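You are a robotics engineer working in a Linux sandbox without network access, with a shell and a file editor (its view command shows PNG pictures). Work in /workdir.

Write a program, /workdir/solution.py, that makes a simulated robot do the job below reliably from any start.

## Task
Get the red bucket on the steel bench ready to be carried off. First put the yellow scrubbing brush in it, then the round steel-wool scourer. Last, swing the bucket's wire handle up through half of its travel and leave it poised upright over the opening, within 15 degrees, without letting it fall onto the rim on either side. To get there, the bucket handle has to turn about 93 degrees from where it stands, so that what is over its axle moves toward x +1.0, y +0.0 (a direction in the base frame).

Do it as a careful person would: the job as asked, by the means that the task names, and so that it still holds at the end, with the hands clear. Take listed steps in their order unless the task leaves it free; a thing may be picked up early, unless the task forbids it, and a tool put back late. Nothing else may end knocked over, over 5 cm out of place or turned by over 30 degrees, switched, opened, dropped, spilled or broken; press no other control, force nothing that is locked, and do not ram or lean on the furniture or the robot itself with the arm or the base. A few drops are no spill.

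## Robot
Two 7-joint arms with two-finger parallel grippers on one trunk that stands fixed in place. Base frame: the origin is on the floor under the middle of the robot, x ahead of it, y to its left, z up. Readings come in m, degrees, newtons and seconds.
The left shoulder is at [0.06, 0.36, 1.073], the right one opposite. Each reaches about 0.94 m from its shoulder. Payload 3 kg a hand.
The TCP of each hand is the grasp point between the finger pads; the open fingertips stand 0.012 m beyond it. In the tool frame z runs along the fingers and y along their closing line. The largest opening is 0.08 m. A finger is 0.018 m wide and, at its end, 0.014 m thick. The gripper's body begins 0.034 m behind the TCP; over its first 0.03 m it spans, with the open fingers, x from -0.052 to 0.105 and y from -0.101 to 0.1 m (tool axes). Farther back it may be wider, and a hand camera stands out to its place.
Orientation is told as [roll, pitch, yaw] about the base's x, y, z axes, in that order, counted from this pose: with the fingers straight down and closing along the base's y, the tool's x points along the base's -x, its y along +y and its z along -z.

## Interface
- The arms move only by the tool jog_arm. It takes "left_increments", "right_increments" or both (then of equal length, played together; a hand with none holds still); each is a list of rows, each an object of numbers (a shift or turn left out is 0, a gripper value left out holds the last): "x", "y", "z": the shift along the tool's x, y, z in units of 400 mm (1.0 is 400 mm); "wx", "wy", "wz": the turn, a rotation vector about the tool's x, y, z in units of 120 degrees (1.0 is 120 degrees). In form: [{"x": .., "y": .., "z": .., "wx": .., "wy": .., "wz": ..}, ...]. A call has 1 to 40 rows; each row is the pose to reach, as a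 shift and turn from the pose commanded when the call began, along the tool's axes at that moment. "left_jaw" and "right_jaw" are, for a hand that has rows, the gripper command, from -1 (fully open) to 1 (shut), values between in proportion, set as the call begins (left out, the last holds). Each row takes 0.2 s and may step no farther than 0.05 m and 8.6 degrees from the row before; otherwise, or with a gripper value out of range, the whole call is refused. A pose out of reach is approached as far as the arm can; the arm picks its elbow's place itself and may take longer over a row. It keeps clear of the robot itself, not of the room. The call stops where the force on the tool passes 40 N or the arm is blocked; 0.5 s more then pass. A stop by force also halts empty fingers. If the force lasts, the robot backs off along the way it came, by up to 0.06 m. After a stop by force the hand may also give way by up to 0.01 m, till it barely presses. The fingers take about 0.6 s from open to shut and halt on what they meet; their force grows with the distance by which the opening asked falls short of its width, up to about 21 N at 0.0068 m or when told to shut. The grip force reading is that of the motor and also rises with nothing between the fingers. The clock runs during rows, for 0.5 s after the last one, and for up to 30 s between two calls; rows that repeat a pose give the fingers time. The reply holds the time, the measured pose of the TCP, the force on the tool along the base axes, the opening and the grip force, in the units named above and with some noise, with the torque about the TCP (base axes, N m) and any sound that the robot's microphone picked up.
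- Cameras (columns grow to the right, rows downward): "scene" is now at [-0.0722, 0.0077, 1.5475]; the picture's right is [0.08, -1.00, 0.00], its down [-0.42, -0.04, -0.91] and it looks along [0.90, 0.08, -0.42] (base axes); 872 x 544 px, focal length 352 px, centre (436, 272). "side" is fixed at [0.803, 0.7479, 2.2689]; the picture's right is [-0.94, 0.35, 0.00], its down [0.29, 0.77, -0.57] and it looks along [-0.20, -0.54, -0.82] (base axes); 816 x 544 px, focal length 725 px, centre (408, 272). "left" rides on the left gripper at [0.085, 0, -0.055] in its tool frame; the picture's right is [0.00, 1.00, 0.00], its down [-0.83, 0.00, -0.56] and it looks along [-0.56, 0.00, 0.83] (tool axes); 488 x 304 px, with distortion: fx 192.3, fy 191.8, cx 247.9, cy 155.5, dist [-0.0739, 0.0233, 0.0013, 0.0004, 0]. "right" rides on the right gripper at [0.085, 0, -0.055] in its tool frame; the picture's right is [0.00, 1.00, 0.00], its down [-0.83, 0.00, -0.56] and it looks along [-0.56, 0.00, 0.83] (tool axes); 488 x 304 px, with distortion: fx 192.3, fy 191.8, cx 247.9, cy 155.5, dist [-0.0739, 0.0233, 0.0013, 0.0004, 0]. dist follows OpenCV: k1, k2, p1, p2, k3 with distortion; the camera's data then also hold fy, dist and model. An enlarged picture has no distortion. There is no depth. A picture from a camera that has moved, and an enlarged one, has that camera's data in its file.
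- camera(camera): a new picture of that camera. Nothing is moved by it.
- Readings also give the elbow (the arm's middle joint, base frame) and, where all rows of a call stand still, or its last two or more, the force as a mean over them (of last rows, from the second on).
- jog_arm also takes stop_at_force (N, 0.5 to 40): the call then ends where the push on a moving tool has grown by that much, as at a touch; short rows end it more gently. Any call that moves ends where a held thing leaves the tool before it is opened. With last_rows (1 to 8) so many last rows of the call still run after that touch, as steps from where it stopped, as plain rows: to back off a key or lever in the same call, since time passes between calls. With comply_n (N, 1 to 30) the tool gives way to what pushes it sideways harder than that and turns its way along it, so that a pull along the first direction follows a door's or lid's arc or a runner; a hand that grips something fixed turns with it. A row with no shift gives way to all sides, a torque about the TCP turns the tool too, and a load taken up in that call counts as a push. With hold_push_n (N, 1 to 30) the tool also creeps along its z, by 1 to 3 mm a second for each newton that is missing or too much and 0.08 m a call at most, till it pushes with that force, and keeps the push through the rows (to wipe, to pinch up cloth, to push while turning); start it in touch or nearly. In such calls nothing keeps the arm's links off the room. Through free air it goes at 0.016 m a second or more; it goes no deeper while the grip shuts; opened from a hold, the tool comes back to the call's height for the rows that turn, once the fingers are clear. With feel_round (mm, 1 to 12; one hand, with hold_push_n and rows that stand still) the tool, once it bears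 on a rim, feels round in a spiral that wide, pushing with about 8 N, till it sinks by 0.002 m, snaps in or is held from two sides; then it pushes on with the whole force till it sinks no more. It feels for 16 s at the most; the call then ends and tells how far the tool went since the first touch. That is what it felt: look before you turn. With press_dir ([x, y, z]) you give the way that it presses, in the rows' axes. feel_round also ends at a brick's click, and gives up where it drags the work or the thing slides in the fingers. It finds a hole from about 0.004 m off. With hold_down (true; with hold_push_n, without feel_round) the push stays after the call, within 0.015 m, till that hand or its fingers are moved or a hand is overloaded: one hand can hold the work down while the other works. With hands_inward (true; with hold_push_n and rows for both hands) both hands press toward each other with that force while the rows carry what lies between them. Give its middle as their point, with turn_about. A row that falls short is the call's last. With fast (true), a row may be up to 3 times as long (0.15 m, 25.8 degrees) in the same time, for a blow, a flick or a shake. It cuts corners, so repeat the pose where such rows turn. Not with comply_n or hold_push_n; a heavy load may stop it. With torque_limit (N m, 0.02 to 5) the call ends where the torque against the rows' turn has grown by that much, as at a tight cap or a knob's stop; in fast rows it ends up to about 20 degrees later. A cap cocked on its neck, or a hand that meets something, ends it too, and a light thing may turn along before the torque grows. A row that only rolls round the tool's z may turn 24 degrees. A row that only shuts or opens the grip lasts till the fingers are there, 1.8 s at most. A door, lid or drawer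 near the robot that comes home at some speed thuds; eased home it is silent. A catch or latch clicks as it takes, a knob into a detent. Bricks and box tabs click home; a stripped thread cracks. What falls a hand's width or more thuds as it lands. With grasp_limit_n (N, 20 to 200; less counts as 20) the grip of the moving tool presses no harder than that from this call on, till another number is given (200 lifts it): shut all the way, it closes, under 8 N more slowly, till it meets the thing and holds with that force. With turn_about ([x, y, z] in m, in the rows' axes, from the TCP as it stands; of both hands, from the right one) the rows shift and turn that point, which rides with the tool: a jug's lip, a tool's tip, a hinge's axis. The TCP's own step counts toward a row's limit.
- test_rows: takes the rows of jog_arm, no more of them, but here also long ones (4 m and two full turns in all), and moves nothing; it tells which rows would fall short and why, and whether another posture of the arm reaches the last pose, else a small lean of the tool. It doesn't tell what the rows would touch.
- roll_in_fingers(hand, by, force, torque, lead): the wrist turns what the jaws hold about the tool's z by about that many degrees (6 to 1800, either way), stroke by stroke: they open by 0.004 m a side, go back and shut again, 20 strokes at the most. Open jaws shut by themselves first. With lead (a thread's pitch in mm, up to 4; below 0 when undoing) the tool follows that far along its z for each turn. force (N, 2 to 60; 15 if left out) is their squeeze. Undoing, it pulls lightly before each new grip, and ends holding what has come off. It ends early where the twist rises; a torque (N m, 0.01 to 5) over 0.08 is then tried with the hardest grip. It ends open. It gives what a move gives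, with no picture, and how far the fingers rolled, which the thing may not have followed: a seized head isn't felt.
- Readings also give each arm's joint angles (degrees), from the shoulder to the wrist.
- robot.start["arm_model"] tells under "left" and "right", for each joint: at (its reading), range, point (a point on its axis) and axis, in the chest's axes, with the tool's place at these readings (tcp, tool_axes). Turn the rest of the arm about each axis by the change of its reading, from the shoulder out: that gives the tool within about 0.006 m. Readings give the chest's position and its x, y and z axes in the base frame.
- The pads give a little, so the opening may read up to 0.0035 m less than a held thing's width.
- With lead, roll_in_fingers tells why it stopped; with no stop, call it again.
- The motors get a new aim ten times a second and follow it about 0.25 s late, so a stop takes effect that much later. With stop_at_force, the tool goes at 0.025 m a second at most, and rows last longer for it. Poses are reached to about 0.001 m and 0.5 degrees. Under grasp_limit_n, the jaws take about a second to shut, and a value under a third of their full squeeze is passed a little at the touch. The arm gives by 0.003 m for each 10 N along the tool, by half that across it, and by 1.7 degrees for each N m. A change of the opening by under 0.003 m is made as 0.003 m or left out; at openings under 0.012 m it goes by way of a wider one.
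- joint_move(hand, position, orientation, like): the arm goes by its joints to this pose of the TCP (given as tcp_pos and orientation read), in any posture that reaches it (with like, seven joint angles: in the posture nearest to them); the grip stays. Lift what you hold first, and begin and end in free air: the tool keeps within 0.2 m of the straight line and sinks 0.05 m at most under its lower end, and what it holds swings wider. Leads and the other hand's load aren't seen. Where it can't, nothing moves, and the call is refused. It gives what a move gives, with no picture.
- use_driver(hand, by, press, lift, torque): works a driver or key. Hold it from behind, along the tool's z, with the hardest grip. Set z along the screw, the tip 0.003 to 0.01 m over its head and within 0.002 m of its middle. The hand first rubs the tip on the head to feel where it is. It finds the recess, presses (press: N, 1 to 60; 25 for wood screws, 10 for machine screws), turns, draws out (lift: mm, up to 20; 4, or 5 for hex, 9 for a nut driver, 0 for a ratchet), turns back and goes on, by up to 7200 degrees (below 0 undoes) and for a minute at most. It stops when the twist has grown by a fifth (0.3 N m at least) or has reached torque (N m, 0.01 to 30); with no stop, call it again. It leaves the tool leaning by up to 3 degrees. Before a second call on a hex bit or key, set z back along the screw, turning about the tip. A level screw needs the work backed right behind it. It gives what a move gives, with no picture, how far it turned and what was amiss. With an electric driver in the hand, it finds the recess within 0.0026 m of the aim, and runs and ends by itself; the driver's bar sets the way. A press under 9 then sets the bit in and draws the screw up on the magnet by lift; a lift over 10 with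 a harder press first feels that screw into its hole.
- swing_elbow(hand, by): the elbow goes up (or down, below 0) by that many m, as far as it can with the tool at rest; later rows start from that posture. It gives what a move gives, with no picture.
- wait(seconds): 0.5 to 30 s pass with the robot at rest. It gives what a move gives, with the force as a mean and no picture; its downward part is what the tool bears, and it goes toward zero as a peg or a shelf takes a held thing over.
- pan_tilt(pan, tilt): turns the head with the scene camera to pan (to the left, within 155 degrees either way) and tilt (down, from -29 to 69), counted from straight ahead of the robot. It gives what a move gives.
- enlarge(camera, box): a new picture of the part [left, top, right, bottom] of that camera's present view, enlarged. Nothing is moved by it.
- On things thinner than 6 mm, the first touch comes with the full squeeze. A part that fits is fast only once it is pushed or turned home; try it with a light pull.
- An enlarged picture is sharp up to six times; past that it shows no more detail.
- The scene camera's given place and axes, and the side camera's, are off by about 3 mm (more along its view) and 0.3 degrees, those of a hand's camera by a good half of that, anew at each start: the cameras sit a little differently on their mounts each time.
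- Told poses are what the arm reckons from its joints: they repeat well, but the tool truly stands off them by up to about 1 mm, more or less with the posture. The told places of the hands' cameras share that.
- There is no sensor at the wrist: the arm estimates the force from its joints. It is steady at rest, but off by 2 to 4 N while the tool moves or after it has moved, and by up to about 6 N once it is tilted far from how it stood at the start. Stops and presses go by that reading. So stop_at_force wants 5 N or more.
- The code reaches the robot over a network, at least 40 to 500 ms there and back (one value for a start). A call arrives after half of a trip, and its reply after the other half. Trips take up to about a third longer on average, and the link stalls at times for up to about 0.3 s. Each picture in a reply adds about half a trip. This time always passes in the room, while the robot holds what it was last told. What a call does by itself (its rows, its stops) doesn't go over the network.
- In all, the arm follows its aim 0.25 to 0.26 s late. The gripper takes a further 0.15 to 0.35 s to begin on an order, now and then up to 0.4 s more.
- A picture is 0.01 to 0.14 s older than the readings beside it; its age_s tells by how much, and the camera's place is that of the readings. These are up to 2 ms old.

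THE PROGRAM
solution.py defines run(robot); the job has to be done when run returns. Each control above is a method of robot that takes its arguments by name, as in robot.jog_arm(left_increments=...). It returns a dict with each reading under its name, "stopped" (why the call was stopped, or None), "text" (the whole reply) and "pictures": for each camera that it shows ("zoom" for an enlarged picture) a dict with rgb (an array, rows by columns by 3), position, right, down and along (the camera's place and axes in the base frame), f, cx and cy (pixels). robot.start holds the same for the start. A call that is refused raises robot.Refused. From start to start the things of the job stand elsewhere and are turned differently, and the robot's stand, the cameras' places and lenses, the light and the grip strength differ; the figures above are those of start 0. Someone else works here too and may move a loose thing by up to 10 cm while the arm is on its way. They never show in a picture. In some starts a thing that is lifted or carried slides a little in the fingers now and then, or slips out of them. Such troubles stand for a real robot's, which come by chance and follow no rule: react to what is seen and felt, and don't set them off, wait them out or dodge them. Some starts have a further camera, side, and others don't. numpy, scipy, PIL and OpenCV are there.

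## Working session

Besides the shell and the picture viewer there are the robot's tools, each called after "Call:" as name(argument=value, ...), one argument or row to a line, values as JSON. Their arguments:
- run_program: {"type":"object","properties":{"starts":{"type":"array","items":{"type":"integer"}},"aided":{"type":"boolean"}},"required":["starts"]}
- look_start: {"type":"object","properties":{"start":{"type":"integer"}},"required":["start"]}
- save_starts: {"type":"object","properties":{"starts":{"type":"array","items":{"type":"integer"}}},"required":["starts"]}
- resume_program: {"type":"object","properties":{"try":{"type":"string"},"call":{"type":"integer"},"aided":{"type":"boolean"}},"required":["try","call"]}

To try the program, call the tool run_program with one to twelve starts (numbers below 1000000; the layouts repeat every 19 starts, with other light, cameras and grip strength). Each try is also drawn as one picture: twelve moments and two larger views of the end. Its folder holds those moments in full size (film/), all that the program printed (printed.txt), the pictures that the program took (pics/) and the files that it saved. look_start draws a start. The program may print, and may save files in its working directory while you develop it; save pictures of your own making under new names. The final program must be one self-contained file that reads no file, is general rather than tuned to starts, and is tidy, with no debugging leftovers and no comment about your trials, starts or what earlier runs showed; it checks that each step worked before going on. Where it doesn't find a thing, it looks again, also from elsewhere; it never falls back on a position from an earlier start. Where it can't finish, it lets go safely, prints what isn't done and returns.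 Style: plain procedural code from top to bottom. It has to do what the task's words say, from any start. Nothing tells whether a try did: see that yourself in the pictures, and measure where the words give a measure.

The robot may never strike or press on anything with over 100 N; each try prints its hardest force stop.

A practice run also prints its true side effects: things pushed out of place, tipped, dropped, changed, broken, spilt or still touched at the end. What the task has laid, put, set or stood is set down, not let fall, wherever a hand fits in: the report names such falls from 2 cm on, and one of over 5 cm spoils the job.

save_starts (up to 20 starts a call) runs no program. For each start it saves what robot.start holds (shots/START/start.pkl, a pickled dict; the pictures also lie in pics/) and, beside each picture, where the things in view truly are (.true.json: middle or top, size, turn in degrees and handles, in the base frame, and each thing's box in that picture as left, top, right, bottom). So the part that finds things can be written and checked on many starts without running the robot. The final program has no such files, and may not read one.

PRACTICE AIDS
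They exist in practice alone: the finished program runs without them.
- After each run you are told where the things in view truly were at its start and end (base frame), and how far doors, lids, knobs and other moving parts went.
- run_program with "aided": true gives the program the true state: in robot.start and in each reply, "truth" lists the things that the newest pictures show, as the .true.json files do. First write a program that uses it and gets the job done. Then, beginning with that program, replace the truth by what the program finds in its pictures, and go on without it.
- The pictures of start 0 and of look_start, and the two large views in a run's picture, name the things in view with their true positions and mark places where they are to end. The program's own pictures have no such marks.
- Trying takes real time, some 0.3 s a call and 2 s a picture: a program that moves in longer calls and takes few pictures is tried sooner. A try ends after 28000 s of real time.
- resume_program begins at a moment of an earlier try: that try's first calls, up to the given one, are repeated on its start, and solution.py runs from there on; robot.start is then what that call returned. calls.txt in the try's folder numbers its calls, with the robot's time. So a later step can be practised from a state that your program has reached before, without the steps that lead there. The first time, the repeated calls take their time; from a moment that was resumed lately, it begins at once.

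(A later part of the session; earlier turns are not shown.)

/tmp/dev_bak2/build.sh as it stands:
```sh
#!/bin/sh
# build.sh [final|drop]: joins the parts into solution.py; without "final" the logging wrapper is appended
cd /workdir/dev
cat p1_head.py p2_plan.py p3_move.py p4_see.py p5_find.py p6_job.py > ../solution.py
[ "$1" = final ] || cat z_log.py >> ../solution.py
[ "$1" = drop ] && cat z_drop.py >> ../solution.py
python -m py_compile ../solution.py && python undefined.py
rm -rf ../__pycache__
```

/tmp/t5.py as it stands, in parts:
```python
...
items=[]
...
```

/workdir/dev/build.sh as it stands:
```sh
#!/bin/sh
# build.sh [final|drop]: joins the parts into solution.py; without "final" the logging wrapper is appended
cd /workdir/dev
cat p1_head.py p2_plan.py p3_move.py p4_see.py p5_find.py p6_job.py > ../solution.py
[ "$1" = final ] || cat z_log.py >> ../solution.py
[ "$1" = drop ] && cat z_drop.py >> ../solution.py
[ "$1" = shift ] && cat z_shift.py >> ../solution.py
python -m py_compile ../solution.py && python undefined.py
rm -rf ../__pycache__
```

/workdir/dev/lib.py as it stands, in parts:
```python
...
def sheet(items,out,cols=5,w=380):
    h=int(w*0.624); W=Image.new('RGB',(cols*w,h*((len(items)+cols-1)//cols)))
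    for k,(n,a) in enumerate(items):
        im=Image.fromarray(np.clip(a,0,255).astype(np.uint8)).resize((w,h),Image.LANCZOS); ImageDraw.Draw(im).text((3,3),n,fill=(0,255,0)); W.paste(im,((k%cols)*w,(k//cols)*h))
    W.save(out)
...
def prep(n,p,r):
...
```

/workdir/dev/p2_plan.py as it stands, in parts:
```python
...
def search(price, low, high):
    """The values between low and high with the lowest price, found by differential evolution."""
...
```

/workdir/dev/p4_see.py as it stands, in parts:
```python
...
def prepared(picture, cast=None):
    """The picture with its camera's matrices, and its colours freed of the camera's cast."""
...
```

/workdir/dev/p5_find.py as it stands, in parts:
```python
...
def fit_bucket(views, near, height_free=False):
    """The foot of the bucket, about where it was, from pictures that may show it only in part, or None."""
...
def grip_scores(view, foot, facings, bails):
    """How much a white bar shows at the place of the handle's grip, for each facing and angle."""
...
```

```bash
cd /workdir; dev/build.sh final; cp solution.py dev/good_026.py; wc -l solution.py; awk 'length>120' solution.py | wc -l; grep -nE "pickle|open\(|truth|_say|start[0-9]" solution.py; tail -62 solution.py
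```

```text
unused globals set()
1225 solution.py
0
            lifted, let_go_inside = True, lower_into_bucket(job, held)
            open_jaws(job, held["hand"], JAW_SPAN)
            if let_go_inside and is_in_bucket(job, name, held["hand"]):
                return True
    return False


def swing(job, track):
    """Run a swinging track from its first pose, watching the bucket on the way in. Tells whether it got through.

    If the bucket moves or the hand is held up, the hand goes back the way it came, which lays the handle down again.
    """
    hand, positions, axes = track["hand"], track["positions"], track["axes"]
    at_grip = all(glide(job, hand, positions[[k]], axes[[k]], 0.01, guard=15) and not bucket_has_moved(job)
                  for k in (1, 2, 3))
    if at_grip and glide(job, hand, positions[4:-2], axes[4:-2], 0.01, guard=15):
        glide(job, hand, positions[-2:], axes[-2:], 0.01)
        return True
    retreat(job, dict(track, positions=positions[:-2]))
    return False


def raise_handle(job):
    """Carry the handle up on a finger and leave it upright. Tells whether it stands so with the hands clear."""
    bucket = job["bucket"]
    for _ in range(6):
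        bucket_has_moved(job)
        track = min((plan_swing(job, hand) for hand in HANDS), key=lambda track: track["price"])
        if track["fault"] > GREATEST_FAULT:
            return False
        hand, planned = track["hand"], dict(bucket)
        park(job, [other_than(hand)])
        open_jaws(job, hand, SWING_OPENING)
        if not travel(job, hand, track["q"][0]) or bucket_has_moved(job):
            continue
        if measure_handle(job, look(job, hand), bucket["bail"] + np.arange(-0.3, 0.3, 0.01)):
            if np.linalg.norm(grip_point(bucket, bucket["bail"]) - grip_point(planned, planned["bail"])) > 0.012:
                continue
            if not swing(job, dict(track, positions=track["positions"] + bucket["foot"] - planned["foot"])):
                continue
            job["robot"].wait(seconds=2)
        if check_handle(job, hand) and abs(bucket["bail"]) < UPRIGHT_WITHIN:
            return True
    return False


def run(robot):
    job = {"robot": robot, "reading": robot.start, "bucket": None, "ridge": NO_BALLS,
           "arms": {hand: arm_of(robot.start, hand) for hand in HANDS}}
    left_to_do = ["put the brush in the bucket", "put the scourer in the bucket", "stand the handle upright"]
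    park(job)
    if survey_bucket(job) and stow(job, BRUSH):
        left_to_do.pop(0)
        if stow(job, SCOURER):
            left_to_do.pop(0)
            if raise_handle(job):
                left_to_do.pop(0)
    park(job)
    if left_to_do:
        print("Not done: " + "; ".join(left_to_do) + ".")
    else:
        print("The brush and the scourer are in the bucket, and its handle stands upright.")
```

Call:
run_program(
  starts=[74,75,76,77,78,79,80,81,82,83,84,85],
)

```text
start 74: the program ran to its end; ended at 228 s after 75 calls; force stops 0; side effects: none; picture: runs/026_start74/film.png
truly, at the start (base frame, m): scrubbing brush middle [0.582, -0.463, 0.897], turned 45.0 degrees; bucket middle [0.655, -0.001, 0.987], turned -90.0 degrees; steel scourer middle [0.751, 0.31, 0.872], turned 30.0 degrees; bucket handle middle [0.522, -0.001, 1.093], turned to 93.0 degrees (shut 93.0, open -93.0)
truly, at the end (base frame, m): scrubbing brush middle [0.65, 0.007, 0.901], turned 20.0 degrees; bucket middle [0.656, -0.001, 0.987], turned -90.0 degrees; steel scourer middle [0.676, -0.062, 0.876], turned 16.0 degrees; bucket handle middle [0.654, -0.001, 1.233], turned to 0.6 degrees (shut 93.0, open -93.0)
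truly, parts that move: bucket handle turns from 93 (shut) to -93 (open) degrees: 93 at the start, 0.6 to 93 on the way, 0.6 at the end; utensil drawer slides from 0 (shut) to 400 (open) mm: 0 at the start, 0 to 0 on the way, 0 at the end; cutlery drawer slides from 0 (shut) to 400 (open) mm: 0 at the start, 0 to 0 on the way, 0 at the end; dish soap pump slides from 0 (shut) to 20 (open) mm: -0 at the start, -0 to -0 on the way, -0 at the end
The brush and the scourer are in the bucket, and its handle stands upright.

start 75: the program ran to its end; ended at 233 s after 74 calls; force stops 0; side effects: none; picture: runs/026_start75/film.png
truly, at the start (base frame, m): scrubbing brush middle [0.616, -0.418, 0.897], turned -33.0 degrees; bucket middle [0.705, 0.049, 0.987], turned -90.0 degrees; steel scourer middle [0.577, 0.344, 0.872], turned 47.0 degrees; bucket handle middle [0.572, 0.049, 1.093], turned to 93.0 degrees (shut 93.0, open -93.0)
truly, at the end (base frame, m): scrubbing brush middle [0.699, 0.045, 0.901], turned 8.0 degrees; bucket middle [0.706, 0.049, 0.987], turned -90.0 degrees; steel scourer middle [0.726, -0.002, 0.892], turned -121.0 degrees; bucket handle middle [0.702, 0.049, 1.233], turned to 1.5 degrees (shut 93.0, open -93.0)
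truly, parts that move: bucket handle turns from 93 (shut) to -93 (open) degrees: 93 at the start, 1.5 to 93 on the way, 1.5 at the end; utensil drawer slides from 0 (shut) to 400 (open) mm: 0 at the start, 0 to 0 on the way, 0 at the end; cutlery drawer slides from 0 (shut) to 400 (open) mm: 0 at the start, 0 to 0 on the way, 0 at the end; dish soap pump slides from 0 (shut) to 20 (open) mm: -0 at the start, -0 to -0 on the way, -0 at the end
The brush and the scourer are in the bucket, and its handle stands upright.

start 76: the program ran to its end; ended at 231 s after 75 calls; force stops 0; side effects: none; picture: runs/026_start76/film.png
truly, at the start (base frame, m): scrubbing brush middle [0.69, -0.424, 0.897], turned -126.0 degrees; bucket middle [0.705, 0.099, 0.987], turned -90.0 degrees; steel scourer middle [0.591, 0.31, 0.872], turned -58.0 degrees; bucket handle middle [0.572, 0.099, 1.093], turned to 93.0 degrees (shut 93.0, open -93.0)
truly, at the end (base frame, m): scrubbing brush middle [0.7, 0.106, 0.901], turned -40.0 degrees; bucket middle [0.705, 0.099, 0.987], turned -90.0 degrees; steel scourer middle [0.668, 0.039, 0.892], turned 113.0 degrees; bucket handle middle [0.705, 0.099, 1.233], turned to 0.2 degrees (shut 93.0, open -93.0)
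truly, parts that move: bucket handle turns from 93 (shut) to -93 (open) degrees: 93 at the start, 0.2 to 93 on the way, 0.2 at the end; utensil drawer slides from 0 (shut) to 400 (open) mm: 0 at the start, 0 to 0 on the way, 0 at the end; cutlery drawer slides from 0 (shut) to 400 (open) mm: 0 at the start, 0 to 0 on the way, 0 at the end
The brush and the scourer are in the bucket, and its handle stands upright.

start 77: the program ran to its end; ended at 249 s after 79 calls; force stops 0; side effects: none; picture: runs/026_start77/film.png
truly, at the start (base frame, m): scrubbing brush middle [0.854, -0.456, 0.897], turned 71.0 degrees; bucket middle [0.855, -0.051, 0.987], turned -90.0 degrees; steel scourer middle [0.748, 0.215, 0.872], turned -16.0 degrees; bucket handle middle [0.722, -0.051, 1.093], turned to 93.0 degrees (shut 93.0, open -93.0)
truly, at the end (base frame, m): scrubbing brush middle [0.88, -0.061, 0.901], turned -162.0 degrees; bucket middle [0.86, -0.052, 0.987], turned -89.0 degrees; steel scourer middle [0.811, -0.016, 0.876], turned 0.0 degrees; bucket handle middle [0.854, -0.052, 1.233], turned to 2.5 degrees (shut 93.0, open -93.0)
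truly, parts that move: bucket handle turns from 93 (shut) to -93 (open) degrees: 93 at the start, 2.5 to 93 on the way, 2.5 at the end; utensil drawer slides from 0 (shut) to 400 (open) mm: 0 at the start, 0 to 0 on the way, 0 at the end; sanitiser pump slides from 0 (shut) to 20 (open) mm: -0 at the start, -0 to -0 on the way, -0 at the end; towel drawer slides from 0 (shut) to 400 (open) mm: 0 at the start, 0 to 0 on the way, 0 at the end; cutlery drawer slides from 0 (shut) to 400 (open) mm: 0 at the start, 0 to 0 on the way, 0 at the end
The brush and the scourer are in the bucket, and its handle stands upright.

start 78: the program ran to its end; ended at 260 s after 76 calls; force stops 0; side effects: none; picture: runs/026_start78/film.png
truly, at the start (base frame, m): scrubbing brush middle [0.716, -0.194, 0.897], turned -158.0 degrees; bucket middle [0.755, 0.099, 0.987], turned -90.0 degrees; steel scourer middle [0.657, 0.252, 0.872], turned -53.0 degrees; bucket handle middle [0.622, 0.099, 1.093], turned to 93.0 degrees (shut 93.0, open -93.0)
truly, at the end (base frame, m): scrubbing brush middle [0.764, 0.099, 0.901], turned 36.0 degrees; bucket middle [0.755, 0.099, 0.987], turned -90.0 degrees; steel scourer middle [0.791, 0.035, 0.891], turned 143.0 degrees; bucket handle middle [0.754, 0.099, 1.233], turned to 0.7 degrees (shut 93.0, open -93.0)
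truly, parts that move: bucket handle turns from 93 (shut) to -93 (open) degrees: 93 at the start, 0.7 to 93 on the way, 0.7 at the end; utensil drawer slides from 0 (shut) to 400 (open) mm: 0 at the start, 0 to 0 on the way, 0 at the end; towel drawer slides from 0 (shut) to 400 (open) mm: 0 at the start, 0 to 0 on the way, 0 at the end; dish soap pump slides from 0 (shut) to 20 (open) mm: -0 at the start, -0 to -0 on the way, -0 at the end
The brush and the scourer are in the bucket, and its handle stands upright.

start 79: the program ran to its end; ended at 232 s after 77 calls; force stops 0; side effects: none; picture: runs/026_start79/film.png
truly, at the start (base frame, m): scrubbing brush middle [0.742, -0.193, 0.897], turned 87.0 degrees; bucket middle [0.655, 0.049, 0.987], turned -90.0 degrees; steel scourer middle [0.743, 0.251, 0.872], turned -77.0 degrees; bucket handle middle [0.522, 0.049, 1.093], turned to 93.0 degrees (shut 93.0, open -93.0)
truly, at the end (base frame, m): scrubbing brush middle [0.65, 0.053, 0.901], turned 38.0 degrees; bucket middle [0.657, 0.049, 0.987], turned -90.0 degrees; steel scourer middle [0.706, 0.012, 0.892], turned 99.0 degrees; bucket handle middle [0.656, 0.049, 1.233], turned to 0.4 degrees (shut 93.0, open -93.0)
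truly, parts that move: bucket handle turns from 93 (shut) to -93 (open) degrees: 93 at the start, 0.4 to 93 on the way, 0.4 at the end; dish soap pump slides from 0 (shut) to 20 (open) mm: -0 at the start, -0 to -0 on the way, -0 at the end; sanitiser pump slides from 0 (shut) to 20 (open) mm: -0 at the start, -0 to -0 on the way, -0 at the end; utensil drawer slides from 0 (shut) to 400 (open) mm: 0 at the start, 0 to 0 on the way, 0 at the end; towel drawer slides from 0 (shut) to 400 (open) mm: 0 at the start, 0 to 0 on the way, 0 at the end
The brush and the scourer are in the bucket, and its handle stands upright.

start 80: the program ran to its end; ended at 223 s after 76 calls; force stops 0; side effects: none; picture: runs/026_start80/film.png
truly, at the start (base frame, m): scrubbing brush middle [0.62, -0.317, 0.897], turned 12.0 degrees; bucket middle [0.755, -0.001, 0.987], turned -90.0 degrees; steel scourer middle [0.817, 0.261, 0.872], turned 76.0 degrees; bucket handle middle [0.622, -0.001, 1.093], turned to 93.0 degrees (shut 93.0, open -93.0)
truly, at the end (base frame, m): scrubbing brush middle [0.755, 0.002, 0.901], turned 40.0 degrees; bucket middle [0.757, -0.001, 0.987], turned -90.0 degrees; steel scourer middle [0.801, -0.058, 0.891], turned 42.0 degrees; bucket handle middle [0.755, -0.001, 1.233], turned to 0.9 degrees (shut 93.0, open -93.0)
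truly, parts that move: bucket handle turns from 93 (shut) to -93 (open) degrees: 93 at the start, 0.9 to 93 on the way, 0.9 at the end; utensil drawer slides from 0 (shut) to 400 (open) mm: 0 at the start, 0 to 0 on the way, 0 at the end; towel drawer slides from 0 (shut) to 400 (open) mm: 0 at the start, 0 to 0 on the way, 0 at the end
The brush and the scourer are in the bucket, and its handle stands upright.

start 81: the program ran to its end; ended at 222 s after 76 calls; force stops 1, the hardest at 40 N; side effects: none; picture: runs/026_start81/film.png
truly, at the start (base frame, m): scrubbing brush middle [0.608, -0.301, 0.897], turned -169.0 degrees; bucket middle [0.705, 0.149, 0.987], turned -90.0 degrees; steel scourer middle [0.604, 0.427, 0.872], turned 100.0 degrees; bucket handle middle [0.572, 0.149, 1.093], turned to 93.0 degrees (shut 93.0, open -93.0)
truly, at the end (base frame, m): scrubbing brush middle [0.701, 0.15, 0.901], turned 32.0 degrees; bucket middle [0.705, 0.149, 0.987], turned -90.0 degrees; steel scourer middle [0.716, 0.102, 0.891], turned 51.0 degrees; bucket handle middle [0.704, 0.149, 1.233], turned to 0.6 degrees (shut 93.0, open -93.0)
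truly, parts that move: bucket handle turns from 93 (shut) to -93 (open) degrees: 93 at the start, 0.6 to 93 on the way, 0.6 at the end; utensil drawer slides from 0 (shut) to 400 (open) mm: 0 at the start, 0 to 0 on the way, 0 at the end; cutlery drawer slides from 0 (shut) to 400 (open) mm: 0 at the start, 0 to 0 on the way, 0 at the end; dish soap pump slides from 0 (shut) to 20 (open) mm: -0 at the start, -0 to -0 on the way, -0 at the end
The brush and the scourer are in the bucket, and its handle stands upright.

start 82: the program ran to its end; ended at 296 s after 87 calls; force stops 0; side effects: none; picture: runs/026_start82/film.png
truly, at the start (base frame, m): scrubbing brush middle [0.747, -0.383, 0.897], turned -6.0 degrees; bucket middle [0.805, 0.099, 0.987], turned -90.0 degrees; steel scourer middle [0.942, 0.395, 0.872], turned 50.0 degrees; bucket handle middle [0.672, 0.099, 1.093], turned to 93.0 degrees (shut 93.0, open -93.0)
truly, at the end (base frame, m): scrubbing brush middle [0.826, 0.102, 0.901], turned -170.0 degrees; bucket middle [0.807, 0.1, 0.987], turned -90.0 degrees; steel scourer middle [0.813, 0.171, 0.892], turned -32.0 degrees; bucket handle middle [0.805, 0.1, 1.233], turned to 0.5 degrees (shut 93.0, open -93.0)
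truly, parts that move: bucket handle turns from 93 (shut) to -93 (open) degrees: 93 at the start, 0.5 to 93 on the way, 0.5 at the end; utensil drawer slides from 0 (shut) to 400 (open) mm: 0 at the start, 0 to 0 on the way, 0 at the end; cutlery drawer slides from 0 (shut) to 400 (open) mm: 0 at the start, 0 to 0 on the way, 0 at the end
The brush and the scourer are in the bucket, and its handle stands upright.

start 83: the program ran to its end; ended at 210 s after 74 calls; force stops 0; side effects: none; picture: runs/026_start83/film.png
truly, at the start (base frame, m): scrubbing brush middle [0.55, -0.288, 0.897], turned -146.0 degrees; bucket middle [0.655, 0.049, 0.987], turned -90.0 degrees; steel scourer middle [0.521, 0.133, 0.872], turned 151.0 degrees; bucket handle middle [0.522, 0.049, 1.093], turned to 93.0 degrees (shut 93.0, open -93.0)
truly, at the end (base frame, m): scrubbing brush middle [0.645, 0.049, 0.901], turned -124.0 degrees; bucket middle [0.655, 0.049, 0.987], turned -90.0 degrees; steel scourer middle [0.712, 0.024, 0.876], turned 31.0 degrees; bucket handle middle [0.652, 0.049, 1.233], turned to 1.5 degrees (shut 93.0, open -93.0)
truly, parts that move: bucket handle turns from 93 (shut) to -93 (open) degrees: 93 at the start, 1.5 to 93 on the way, 1.5 at the end; utensil drawer slides from 0 (shut) to 400 (open) mm: 0 at the start, 0 to 0 on the way, 0 at the end; towel drawer slides from 0 (shut) to 400 (open) mm: 0 at the start, 0 to 0 on the way, 0 at the end; dish soap pump slides from 0 (shut) to 20 (open) mm: -0 at the start, -0 to -0 on the way, -0 at the end
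The brush and the scourer are in the bucket, and its handle stands upright.

start 84: the program ran to its end; ended at 325 s after 96 calls; force stops 0; side effects: none; picture: runs/026_start84/film.png
truly, at the start (base frame, m): scrubbing brush middle [0.689, -0.366, 0.897], turned 64.0 degrees; bucket middle [0.755, 0.1, 0.987], turned -90.0 degrees; steel scourer middle [0.645, 0.193, 0.872], turned 105.0 degrees; bucket handle middle [0.623, 0.1, 1.093], turned to 93.0 degrees (shut 93.0, open -93.0)
truly, at the end (base frame, m): scrubbing brush middle [0.744, 0.094, 0.901], turned -147.0 degrees; bucket middle [0.756, 0.1, 0.987], turned -90.0 degrees; steel scourer middle [0.787, 0.037, 0.89], turned 8.0 degrees; bucket handle middle [0.755, 0.1, 1.233], turned to 0.5 degrees (shut 93.0, open -93.0)
truly, parts that move: bucket handle turns from 93 (shut) to -93 (open) degrees: 93 at the start, 0.5 to 93 on the way, 0.5 at the end; utensil drawer slides from 0 (shut) to 400 (open) mm: 0 at the start, 0 to 0 on the way, 0 at the end; cutlery drawer slides from 0 (shut) to 400 (open) mm: 0 at the start, 0 to 0 on the way, 0 at the end; dish soap pump slides from 0 (shut) to 20 (open) mm: -0 at the start, -0 to -0 on the way, -0 at the end
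Not done: stand the handle upright.

start 85: the program ran to its end; ended at 235 s after 80 calls; force stops 0; side effects: none; picture: runs/026_start85/film.png
truly, at the start (base frame, m): scrubbing brush middle [0.769, -0.238, 0.897], turned 56.0 degrees; bucket middle [0.655, 0.049, 0.987], turned -90.0 degrees; steel scourer middle [0.748, 0.348, 0.872], turned 170.0 degrees; bucket handle middle [0.522, 0.049, 1.093], turned to 93.0 degrees (shut 93.0, open -93.0)
truly, at the end (base frame, m): scrubbing brush middle [0.646, 0.055, 0.901], turned 73.0 degrees; bucket middle [0.656, 0.049, 0.987], turned -90.0 degrees; steel scourer middle [0.715, 0.023, 0.876], turned 16.0 degrees; bucket handle middle [0.654, 0.049, 1.233], turned to 0.7 degrees (shut 93.0, open -93.0)
truly, parts that move: bucket handle turns from 93 (shut) to -93 (open) degrees: 93 at the start, 0.7 to 93 on the way, 0.7 at the end; sanitiser pump slides from 0 (shut) to 20 (open) mm: -0 at the start, -0 to -0 on the way, -0 at the end; dish soap pump slides from 0 (shut) to 20 (open) mm: -0 at the start, -0 to -0 on the way, -0 at the end; utensil drawer slides from 0 (shut) to 400 (open) mm: 0 at the start, 0 to 0 on the way, 0 at the end; towel drawer slides from 0 (shut) to 400 (open) mm: 0 at the start, 0 to 0 on the way, 0 at the end
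The brush and the scourer are in the bucket, and its handle stands upright.
```

```bash
cd /workdir; sed -n 55,100p runs/026_start84/calls.txt | tr '\n' ';'; echo; echo; tr '\n' ';' < runs/026_start81/calls.txt; echo; echo; tr '\n' ';' < runs/026_start82/calls.txt; echo; ls runs/026_start84/pics | grep png | tail -24 | tr '\n' ' '; grep -c wait runs/026_*/calls.txt
```

```text
55 191.4 s camera;56 194.3 s jog_arm;57 197.0 s jog_arm;58 199.0 s jog_arm;59 202.3 s joint_move;60 202.8 s camera;61 203.9 s enlarge;62 212.1 s camera;63 227.9 s jog_arm;64 230.6 s joint_move;65 233.3 s joint_move;66 233.7 s camera;67 234.7 s camera;68 237.7 s jog_arm;69 238.1 s camera;70 240.9 s jog_arm;71 241.4 s camera;72 244.3 s jog_arm;73 244.8 s camera;74 255.6 s jog_arm;75 257.9 s jog_arm;76 260.9 s wait;77 261.3 s camera;78 265.4 s joint_move;79 265.9 s camera;80 266.6 s enlarge;81 275.2 s joint_move;82 277.3 s joint_move;83 277.7 s camera;84 282.0 s joint_move;85 282.4 s camera;86 296.7 s jog_arm;87 305.1 s joint_move;88 307.7 s joint_move;89 308.2 s camera;90 309.1 s camera;91 310.1 s camera;92 318.1 s joint_move;93 322.8 s joint_move;94 323.2 s camera;95 323.9 s enlarge;96 324.9 s camera;

1 1.9 s joint_move;2 4.3 s joint_move;3 4.4 s camera;4 4.7 s enlarge;5 5.0 s camera;6 5.2 s camera;7 7.4 s camera;8 8.1 s camera;9 8.3 s camera;10 8.6 s camera;11 24.4 s jog_arm;12 26.0 s joint_move;13 26.2 s camera;14 26.9 s camera;15 39.8 s jog_arm;16 39.9 s camera;17 45.8 s jog_arm;18 46.0 s camera;19 48.8 s jog_arm;20 52.7 s jog_arm;21 61.1 s joint_move;22 64.0 s joint_move;23 64.2 s camera;24 75.7 s jog_arm;25 75.9 s camera;26 78.4 s jog_arm;27 82.8 s jog_arm;28 84.8 s jog_arm;29 87.5 s joint_move;30 87.7 s camera;31 88.6 s enlarge;32 99.7 s joint_move;33 102.4 s joint_move;34 102.6 s camera;35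 103.2 s camera;36 103.5 s camera;37 103.8 s camera;38 112.0 s jog_arm;39 114.2 s joint_move;40 114.4 s camera;41 114.9 s camera;42 125.9 s jog_arm;43 126.0 s camera;44 129.3 s jog_arm;45 129.4 s camera;46 131.4 s jog_arm;47 135.3 s jog_arm;48 142.6 s joint_move;49 142.8 s camera;50 151.7 s jog_arm;51 151.9 s camera;52 154.5 s jog_arm;53 157.1 s jog_arm;54 158.7 s jog_arm;55 162.2 s joint_move;56 162.3 s camera;57 162.9 s enlarge;58 171.9 s camera;59 189.0 s jog_arm;60 191.6 s joint_move;61 194.2 s joint_move;62 194.4 s camera;63 195.1 s camera;64 197.8 s jog_arm;65 197.9 s camera;66 200.5 s jog_arm;67 200.7 s camera;68 203.3 s jog_arm;69 203.5 s camera;70 213.9 s jog_arm;71 215.9 s jog_arm;72 218.6 s wait;73 218.7 s camera;74 221.7 s joint_move;75 221.9 s camera;76 222.1 s enlarge;

1 1.8 s joint_move;2 4.6 s joint_move;3 5.1 s camera;4 5.9 s enlarge;5 6.7 s camera;6 7.4 s camera;7 10.0 s camera;8 11.2 s camera;9 11.9 s camera;10 12.6 s camera;11 29.4 s jog_arm;12 32.0 s joint_move;13 32.5 s camera;14 33.6 s camera;15 46.4 s jog_arm;16 47.0 s camera;17 53.0 s jog_arm;18 60.3 s jog_arm;19 61.8 s joint_move;20 62.4 s camera;21 63.6 s camera;22 76.8 s jog_arm;23 77.3 s camera;24 83.3 s jog_arm;25 83.8 s camera;26 86.9 s jog_arm;27 91.1 s jog_arm;28 105.3 s joint_move;29 108.0 s joint_move;30 110.3 s joint_move;31 110.8 s camera;32 120.9 s jog_arm;33 121.5 s camera;34 124.6 s jog_arm;35 127.3 s jog_arm;36 129.8 s jog_arm;37 132.7 s joint_move;38 133.2 s camera;39 134.3 s enlarge;40 144.4 s joint_move;41 147.4 s joint_move;42 147.9 s camera;43 149.1 s camera;44 149.8 s camera;45 150.5 s camera;46 159.8 s jog_arm;47 163.0 s joint_move;48 166.2 s joint_move;49 166.7 s camera;50 167.8 s camera;51 178.9 s jog_arm;52 179.5 s camera;53 183.2 s jog_arm;54 183.7 s camera;55 186.8 s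 jog_arm;56 191.0 s jog_arm;57 203.6 s joint_move;58 205.4 s joint_move;59 205.9 s camera;60 214.2 s jog_arm;61 214.7 s camera;62 217.7 s jog_arm;63 220.6 s jog_arm;64 222.6 s jog_arm;65 225.9 s joint_move;66 226.4 s camera;67 227.6 s enlarge;68 235.0 s camera;69 250.5 s jog_arm;70 258.3 s joint_move;71 261.1 s joint_move;72 261.5 s camera;73 262.5 s camera;74 265.7 s jog_arm;75 266.2 s camera;76 269.1 s jog_arm;77 269.6 s camera;78 272.6 s jog_arm;79 273.1 s camera;80 284.1 s jog_arm;81 286.4 s jog_arm;82 289.4 s wait;83 290.0 s camera;84 293.9 s joint_move;85 294.4 s camera;86 295.1 s enlarge;
057_left.png 060_left.png 062_left.png 067_scene.png 070_scene.png 076_left.png 077_zoom.png 078_scene.png 083_scene.png 084_left.png 086_scene.png 088_scene.png 090_scene.png 095_left.png 097_scene.png 098_zoom.png 101_left.png 104_scene.png 109_scene.png 110_left.png 111_left.png 114_scene.png 115_zoom.png 116_scene.png runs/026_start74/calls.txt:1
runs/026_start75/calls.txt:1
runs/026_start76/calls.txt:1
runs/026_start77/calls.txt:1
runs/026_start78/calls.txt:1
runs/026_start79/calls.txt:1
runs/026_start80/calls.txt:1
runs/026_start81/calls.txt:1
runs/026_start82/calls.txt:1
runs/026_start83/calls.txt:1
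runs/026_start84/calls.txt:1
runs/026_start85/calls.txt:1
```

View /workdir/runs/026_start84/film.png

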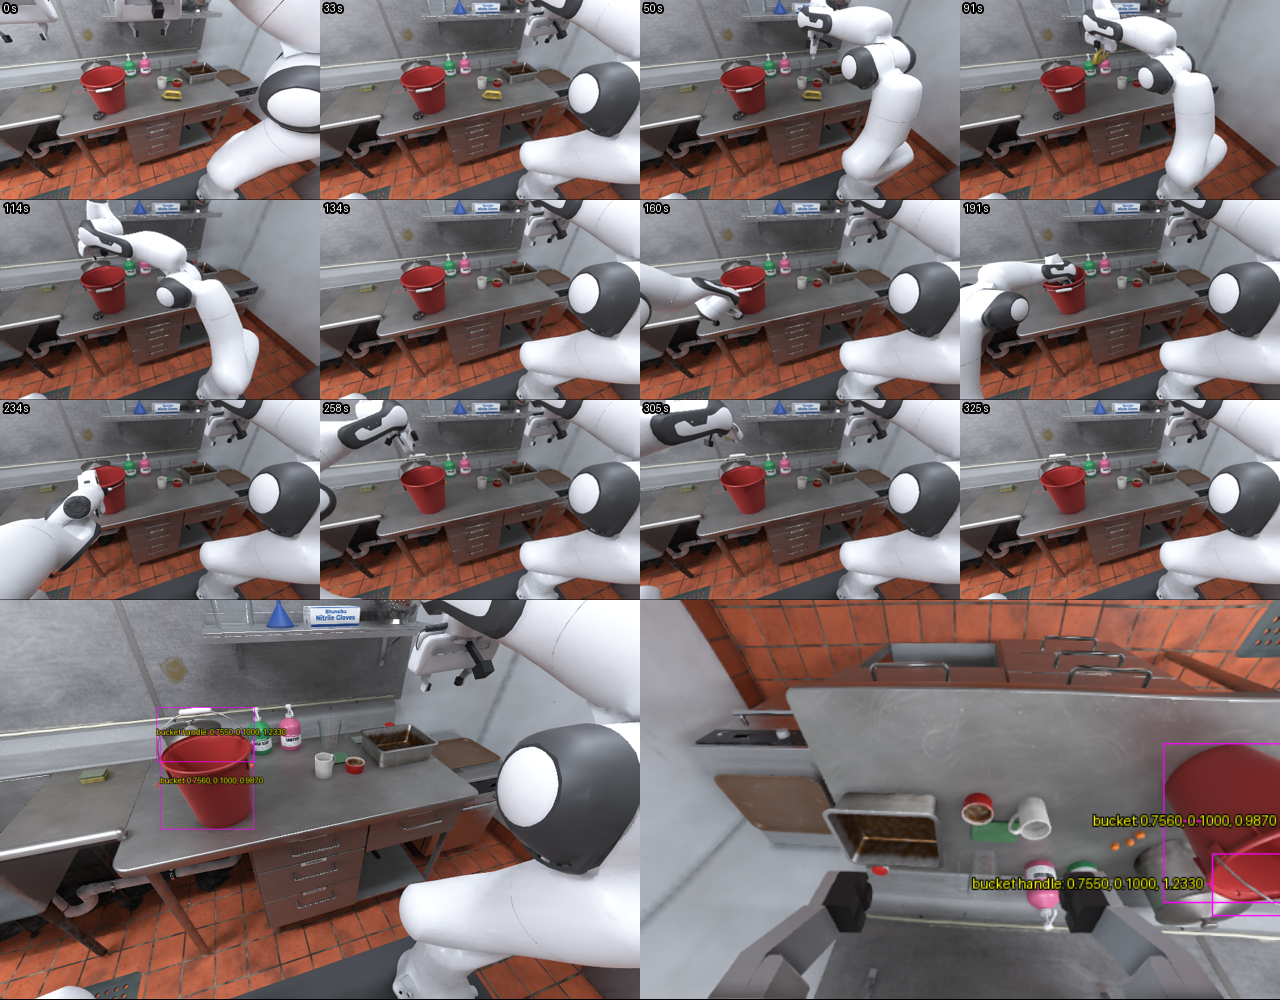

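```bash
cd /workdir; python dev/t_pics.py 3 600 '026_start84/pics/{084,095,098,101,110,111}*' 2>&1 | tail -1; cat dev/t_pics.py; ls runs/026_start84/pics | grep -E "^(095|098)"; cat runs/026_start84/pics/095_left.json
```

```text
ValueError: cannot write empty image
exec(open('/workdir/dev/lib.py').read())
it=[]
for a in sys.argv[3:]:
    for f in sorted(glob.glob('/workdir/runs/'+a)): it.append((f.split('/')[-3][4:]+' '+f.split('/')[-1],np.array(Image.open(f).convert('RGB'))))
sheet(it,'/workdir/viz/a.png',int(sys.argv[1]),int(sys.argv[2]))
095_left.json
095_left.png
098_zoom.json
098_zoom.png
{"position": [0.7304, 0.2029, 1.3288], "right": [0.9658, 0.0088, 0.2593], "down": [-0.1764, -0.7108, 0.6809], "along": [0.1903, -0.7034, -0.6849], "f": 192.3, "cx": 247.9, "cy": 155.5, "fy": 191.8, "dist": [-0.0739, 0.0233, 0.0013, 0.0004, 0], "model": "radial", "age_s": 0.035}
```

```bash
cd /workdir; cat > dev/t_chk.py <<'EOF'
exec(open('/workdir/dev/lib.py').read())
def load(run,n):
    f=glob.glob('/workdir/runs/%s/pics/%s_*.png'%(run,n))[0]; p=json.load(open(f[:-4]+'.json')); p['rgb']=np.array(Image.open(f).convert('RGB')); return p
if __name__=='__main__':
    it=[]; foot=np.array([0.756,0.1,0.855])
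    for n in ('084','095','098','101','110','111','115'):
        p=load('026_start84',n); v=prepared(p)
        F,B=(x.ravel() for x in np.meshgrid(np.pi+np.arange(-0.5,0.5,0.01),np.radians(np.arange(-96,97))))
        f=fit_bucket([v],foot,height_free=n in('098','115'))
        s=grip_scores(v,foot if n not in('098','115') else f,F,B); k=np.argmax(s)
        near=(np.abs(B)<0.1)&(np.abs(F-np.pi)<0.1)
        print(n,f,'best %.2f facing %.1f bail %.0f'%(s[k],np.degrees(F[k]),np.degrees(B[k])),'near upright %.2f'%s[near].max())
        it.append((n,p['rgb']))
    sheet(it,'/workdir/viz/a.png',4,450)
EOF
python dev/t_chk.py
```

```text
084 [0.7538 0.1032 0.855 ] best 1.00 facing 181.7 bail 93 near upright -0.32
095 [0.7528 0.1024 0.855 ] best 1.00 facing 183.4 bail 1 near upright 1.00
098 [0.7517 0.1064 0.8588] best 0.69 facing 206.9 bail -77 near upright 0.30
101 [0.7538 0.1005 0.855 ] best 0.70 facing 181.7 bail 2 near upright 0.70
110 [0.7527 0.1008 0.8549] best 0.63 facing 183.4 bail -92 near upright 0.01
111 [0.7527 0.1007 0.855 ] best 0.61 facing 159.9 bail -92 near upright -0.00
115 [0.7518 0.1064 0.8587] best 0.69 facing 207.5 bail -77 near upright 0.31
```

View /workdir/viz/a.png

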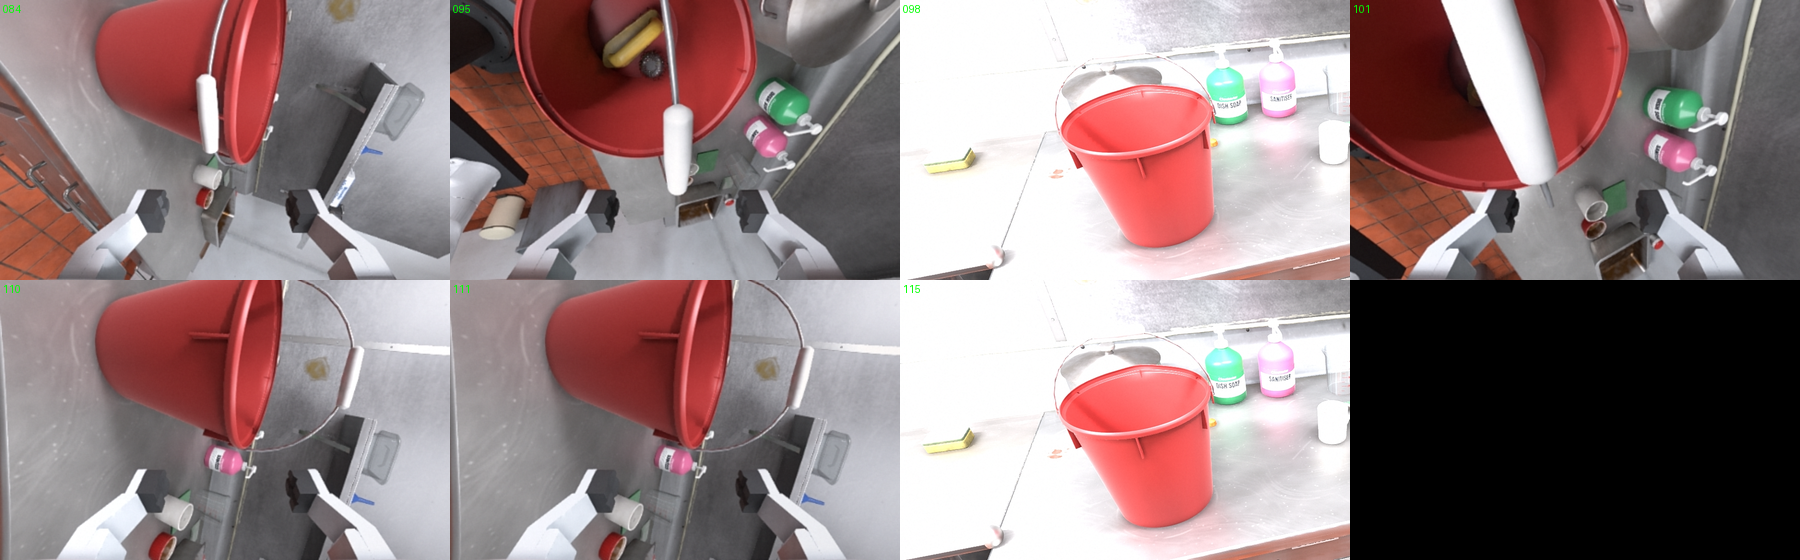

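```bash
cd /workdir; cat > dev/t_chk2.py <<'EOF'
exec(open('/workdir/dev/lib.py').read())
R={}
def grid(a,b): return (x.ravel() for x in np.meshgrid(a,b))
for d in sorted(glob.glob('/workdir/runs/*/log.pkl')):
    d=d[:-8]
    if not re.search(r'/(008|009|011|018|020|025)_',d): continue
    out=open(d+'/out.txt').read()
    if 'check_handle' not in out: continue
    L=pickle.load(open(d+'/log.pkl','rb')); row=[]
    for m in re.finditer(r'fit_handle <view (\d+)> (\[.*?\]) <\((\d+),\)> <\((\d+),\)> -> (.*)',out):
        i,foot,na,nb,res=int(m[1]),np.array(eval(m[2])),int(m[3]),int(m[4]),m[5]
        T=L[i][3]; true=np.radians(T['bucket handle']['now']); fac=np.radians(T['bucket']['yaw']+270)
        kind={97:'survey',60:'before',193:'after'}.get(nb,'final')
        views=[(kind,i,foot)]
        if kind=='final': views.append(('final plain',i-1,None))
        for kind,i,foot in views:
            v=prep(L[i][0]+' '+L[i][1],L[i][2],L[i][4]) if L[i][1]!='scene' else prepared(L[i][2],prepared(L[i-1][2])['cast'] if 'enlarge' in L[i][0] else None)
            if foot is None: foot=fit_bucket([v],np.r_[T['bucket']['centre'][:2],0.855],height_free=True)
            F,B=grid(fac+np.arange(-0.5,0.5,0.02),np.radians(np.arange(-96,97,1.5))); s=grip_scores(v,foot,F,B)
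            near=(np.abs(B-true)<0.14)&(np.abs(F-fac)<0.14); far=np.abs(B-true)>0.35
            R.setdefault(kind,[]).append((s[near].max(),s[far].max(),s[(np.abs(B)<0.2)&(np.abs(F-fac)<0.14)].max() if abs(true)>1 else np.nan))
for k,v in R.items():
    v=np.array(v); print(k,len(v),'true: lowest',np.sort(v[:,0])[:6].round(2),'false: highest',np.sort(v[:,1])[-6:].round(2),'false upright',np.sort(v[np.isfinite(v[:,2]),2])[-4:].round(2))
EOF
time python dev/t_chk2.py
python - <<'EOF'
__name__='x'
exec(open('/workdir/dev/t_chk.py').read())
v=prepared(load('026_start84','097')); f=fit_bucket([v],np.array([0.756,0.1,0.855]),height_free=True)
F,B=(x.ravel() for x in np.meshgrid(np.pi+np.arange(-0.14,0.14,0.01),np.arange(-0.14,0.14,0.01))); print('84 plain scene',grip_scores(v,f,F,B).max())
EOF
```

```text
survey 49 true: lowest [1. 1. 1. 1. 1. 1.] false: highest [0.87 0.87 0.87 0.88 0.88 0.89] false upright [0.77 0.81 0.82 0.83]
before 57 true: lowest [0.86 0.96 0.96 0.96 0.97 0.97] false: highest [0.66 0.66 0.67 0.67 0.67 0.68] false upright [0.2  0.2  0.21 0.28]
after 50 true: lowest [0.88 0.92 0.93 0.94 0.95 0.96] false: highest [0.82 0.83 0.84 0.85 0.85 0.88] false upright [0.39]
final 50 true: lowest [0.79 0.8  0.8  0.81 0.81 0.82] false: highest [0.99 0.99 0.99 0.99 0.99 1.  ] false upright [0.4]
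final plain 50 true: lowest [0.82 0.85 0.85 0.86 0.87 0.88] false: highest [0.99 0.99 0.99 0.99 1.   1.  ] false upright [0.4]
84 plain scene 0.76892996
real	0m33.503s
user	0m28.958s
sys	0m1.184s
```

```bash
cd /workdir; cat > dev/t_chk3.py <<'EOF'
exec(open('/workdir/dev/lib.py').read())
def grid(a,b): return (x.ravel() for x in np.meshgrid(a,b))
rows=[]
for d in sorted(glob.glob('/workdir/runs/*/log.pkl')):
    d=d[:-8]; out=open(d+'/out.txt').read()
    if 'check_handle' not in out: continue
    L=pickle.load(open(d+'/log.pkl','rb'))
    for m in re.finditer(r'fit_handle <view (\d+)> (\[.*?\]) <\((\d+),\)> <\((193),\)> -> (.*)',out):
        i,foot=int(m[1]),np.array(eval(m[2]))
        T=L[i][3]; true=np.radians(T['bucket handle']['now']); fac=np.radians(T['bucket']['yaw']+270)
        v=prep(L[i][0]+' '+L[i][1],L[i][2],L[i][4])
        F,B=grid(fac+np.arange(-0.5,0.5,0.01),np.radians(np.arange(-96,97))); s=grip_scores(v,foot,F,B)
        near=(np.abs(B-true)<0.14)&(np.abs(F-fac)<0.14); far=np.abs(B-true)>0.2; k=np.argmax(np.where(far,s,-9))
        rows.append((s[near].max()-s[k],d[-11:],round(float(s[near].max()),2),round(float(s[k]),2),round(np.degrees(F[k]-fac)),round(np.degrees(B[k])),round(np.degrees(true))))
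for r in sorted(rows)[:10]: print(r)
print(len(rows))
EOF
python dev/t_chk3.py
```

```text
Traceback (most recent call last):
  File "/workdir/dev/t_chk3.py", line 5, in <module>
    d=d[:-8]; out=open(d+'/out.txt').read()
                  ~~~~^^^^^^^^^^^^^^
FileNotFoundError: [Errno 2] No such file or directory: '/workdir/runs/005_start0/out.txt'
```

```bash
cd /workdir; sed -i "s#glob.glob('/workdir/runs/\*/log.pkl')#glob.glob('/workdir/runs/*/out.txt')#" dev/t_chk3.py; python dev/t_chk3.py
```

```text
(np.float32(0.022327602), '011_start36', 0.91, 0.88, 5, 78, 0)
(np.float32(0.09351194), '025_start17', 0.97, 0.88, 4, 80, 1)
(np.float32(0.097601116), '025_start20', 0.97, 0.87, -3, -35, 1)
(np.float32(0.13103306), '018_start52', 0.97, 0.84, 1, 81, -1)
(np.float32(0.14642543), '011_start39', 0.95, 0.8, 1, -74, 2)
(np.float32(0.15285426), '011_start20', 0.97, 0.82, 3, -76, 0)
(np.float32(0.15985322), '025_start36', 0.93, 0.77, -5, 28, 2)
(np.float32(0.1602714), '013_start42', 0.92, 0.76, -14, -50, 0)
(np.float32(0.16801137), '011_start48', 1.0, 0.83, -11, 96, 0)
(np.float32(0.178491), '009_start17', 0.99, 0.81, -6, 95, 1)
62
```

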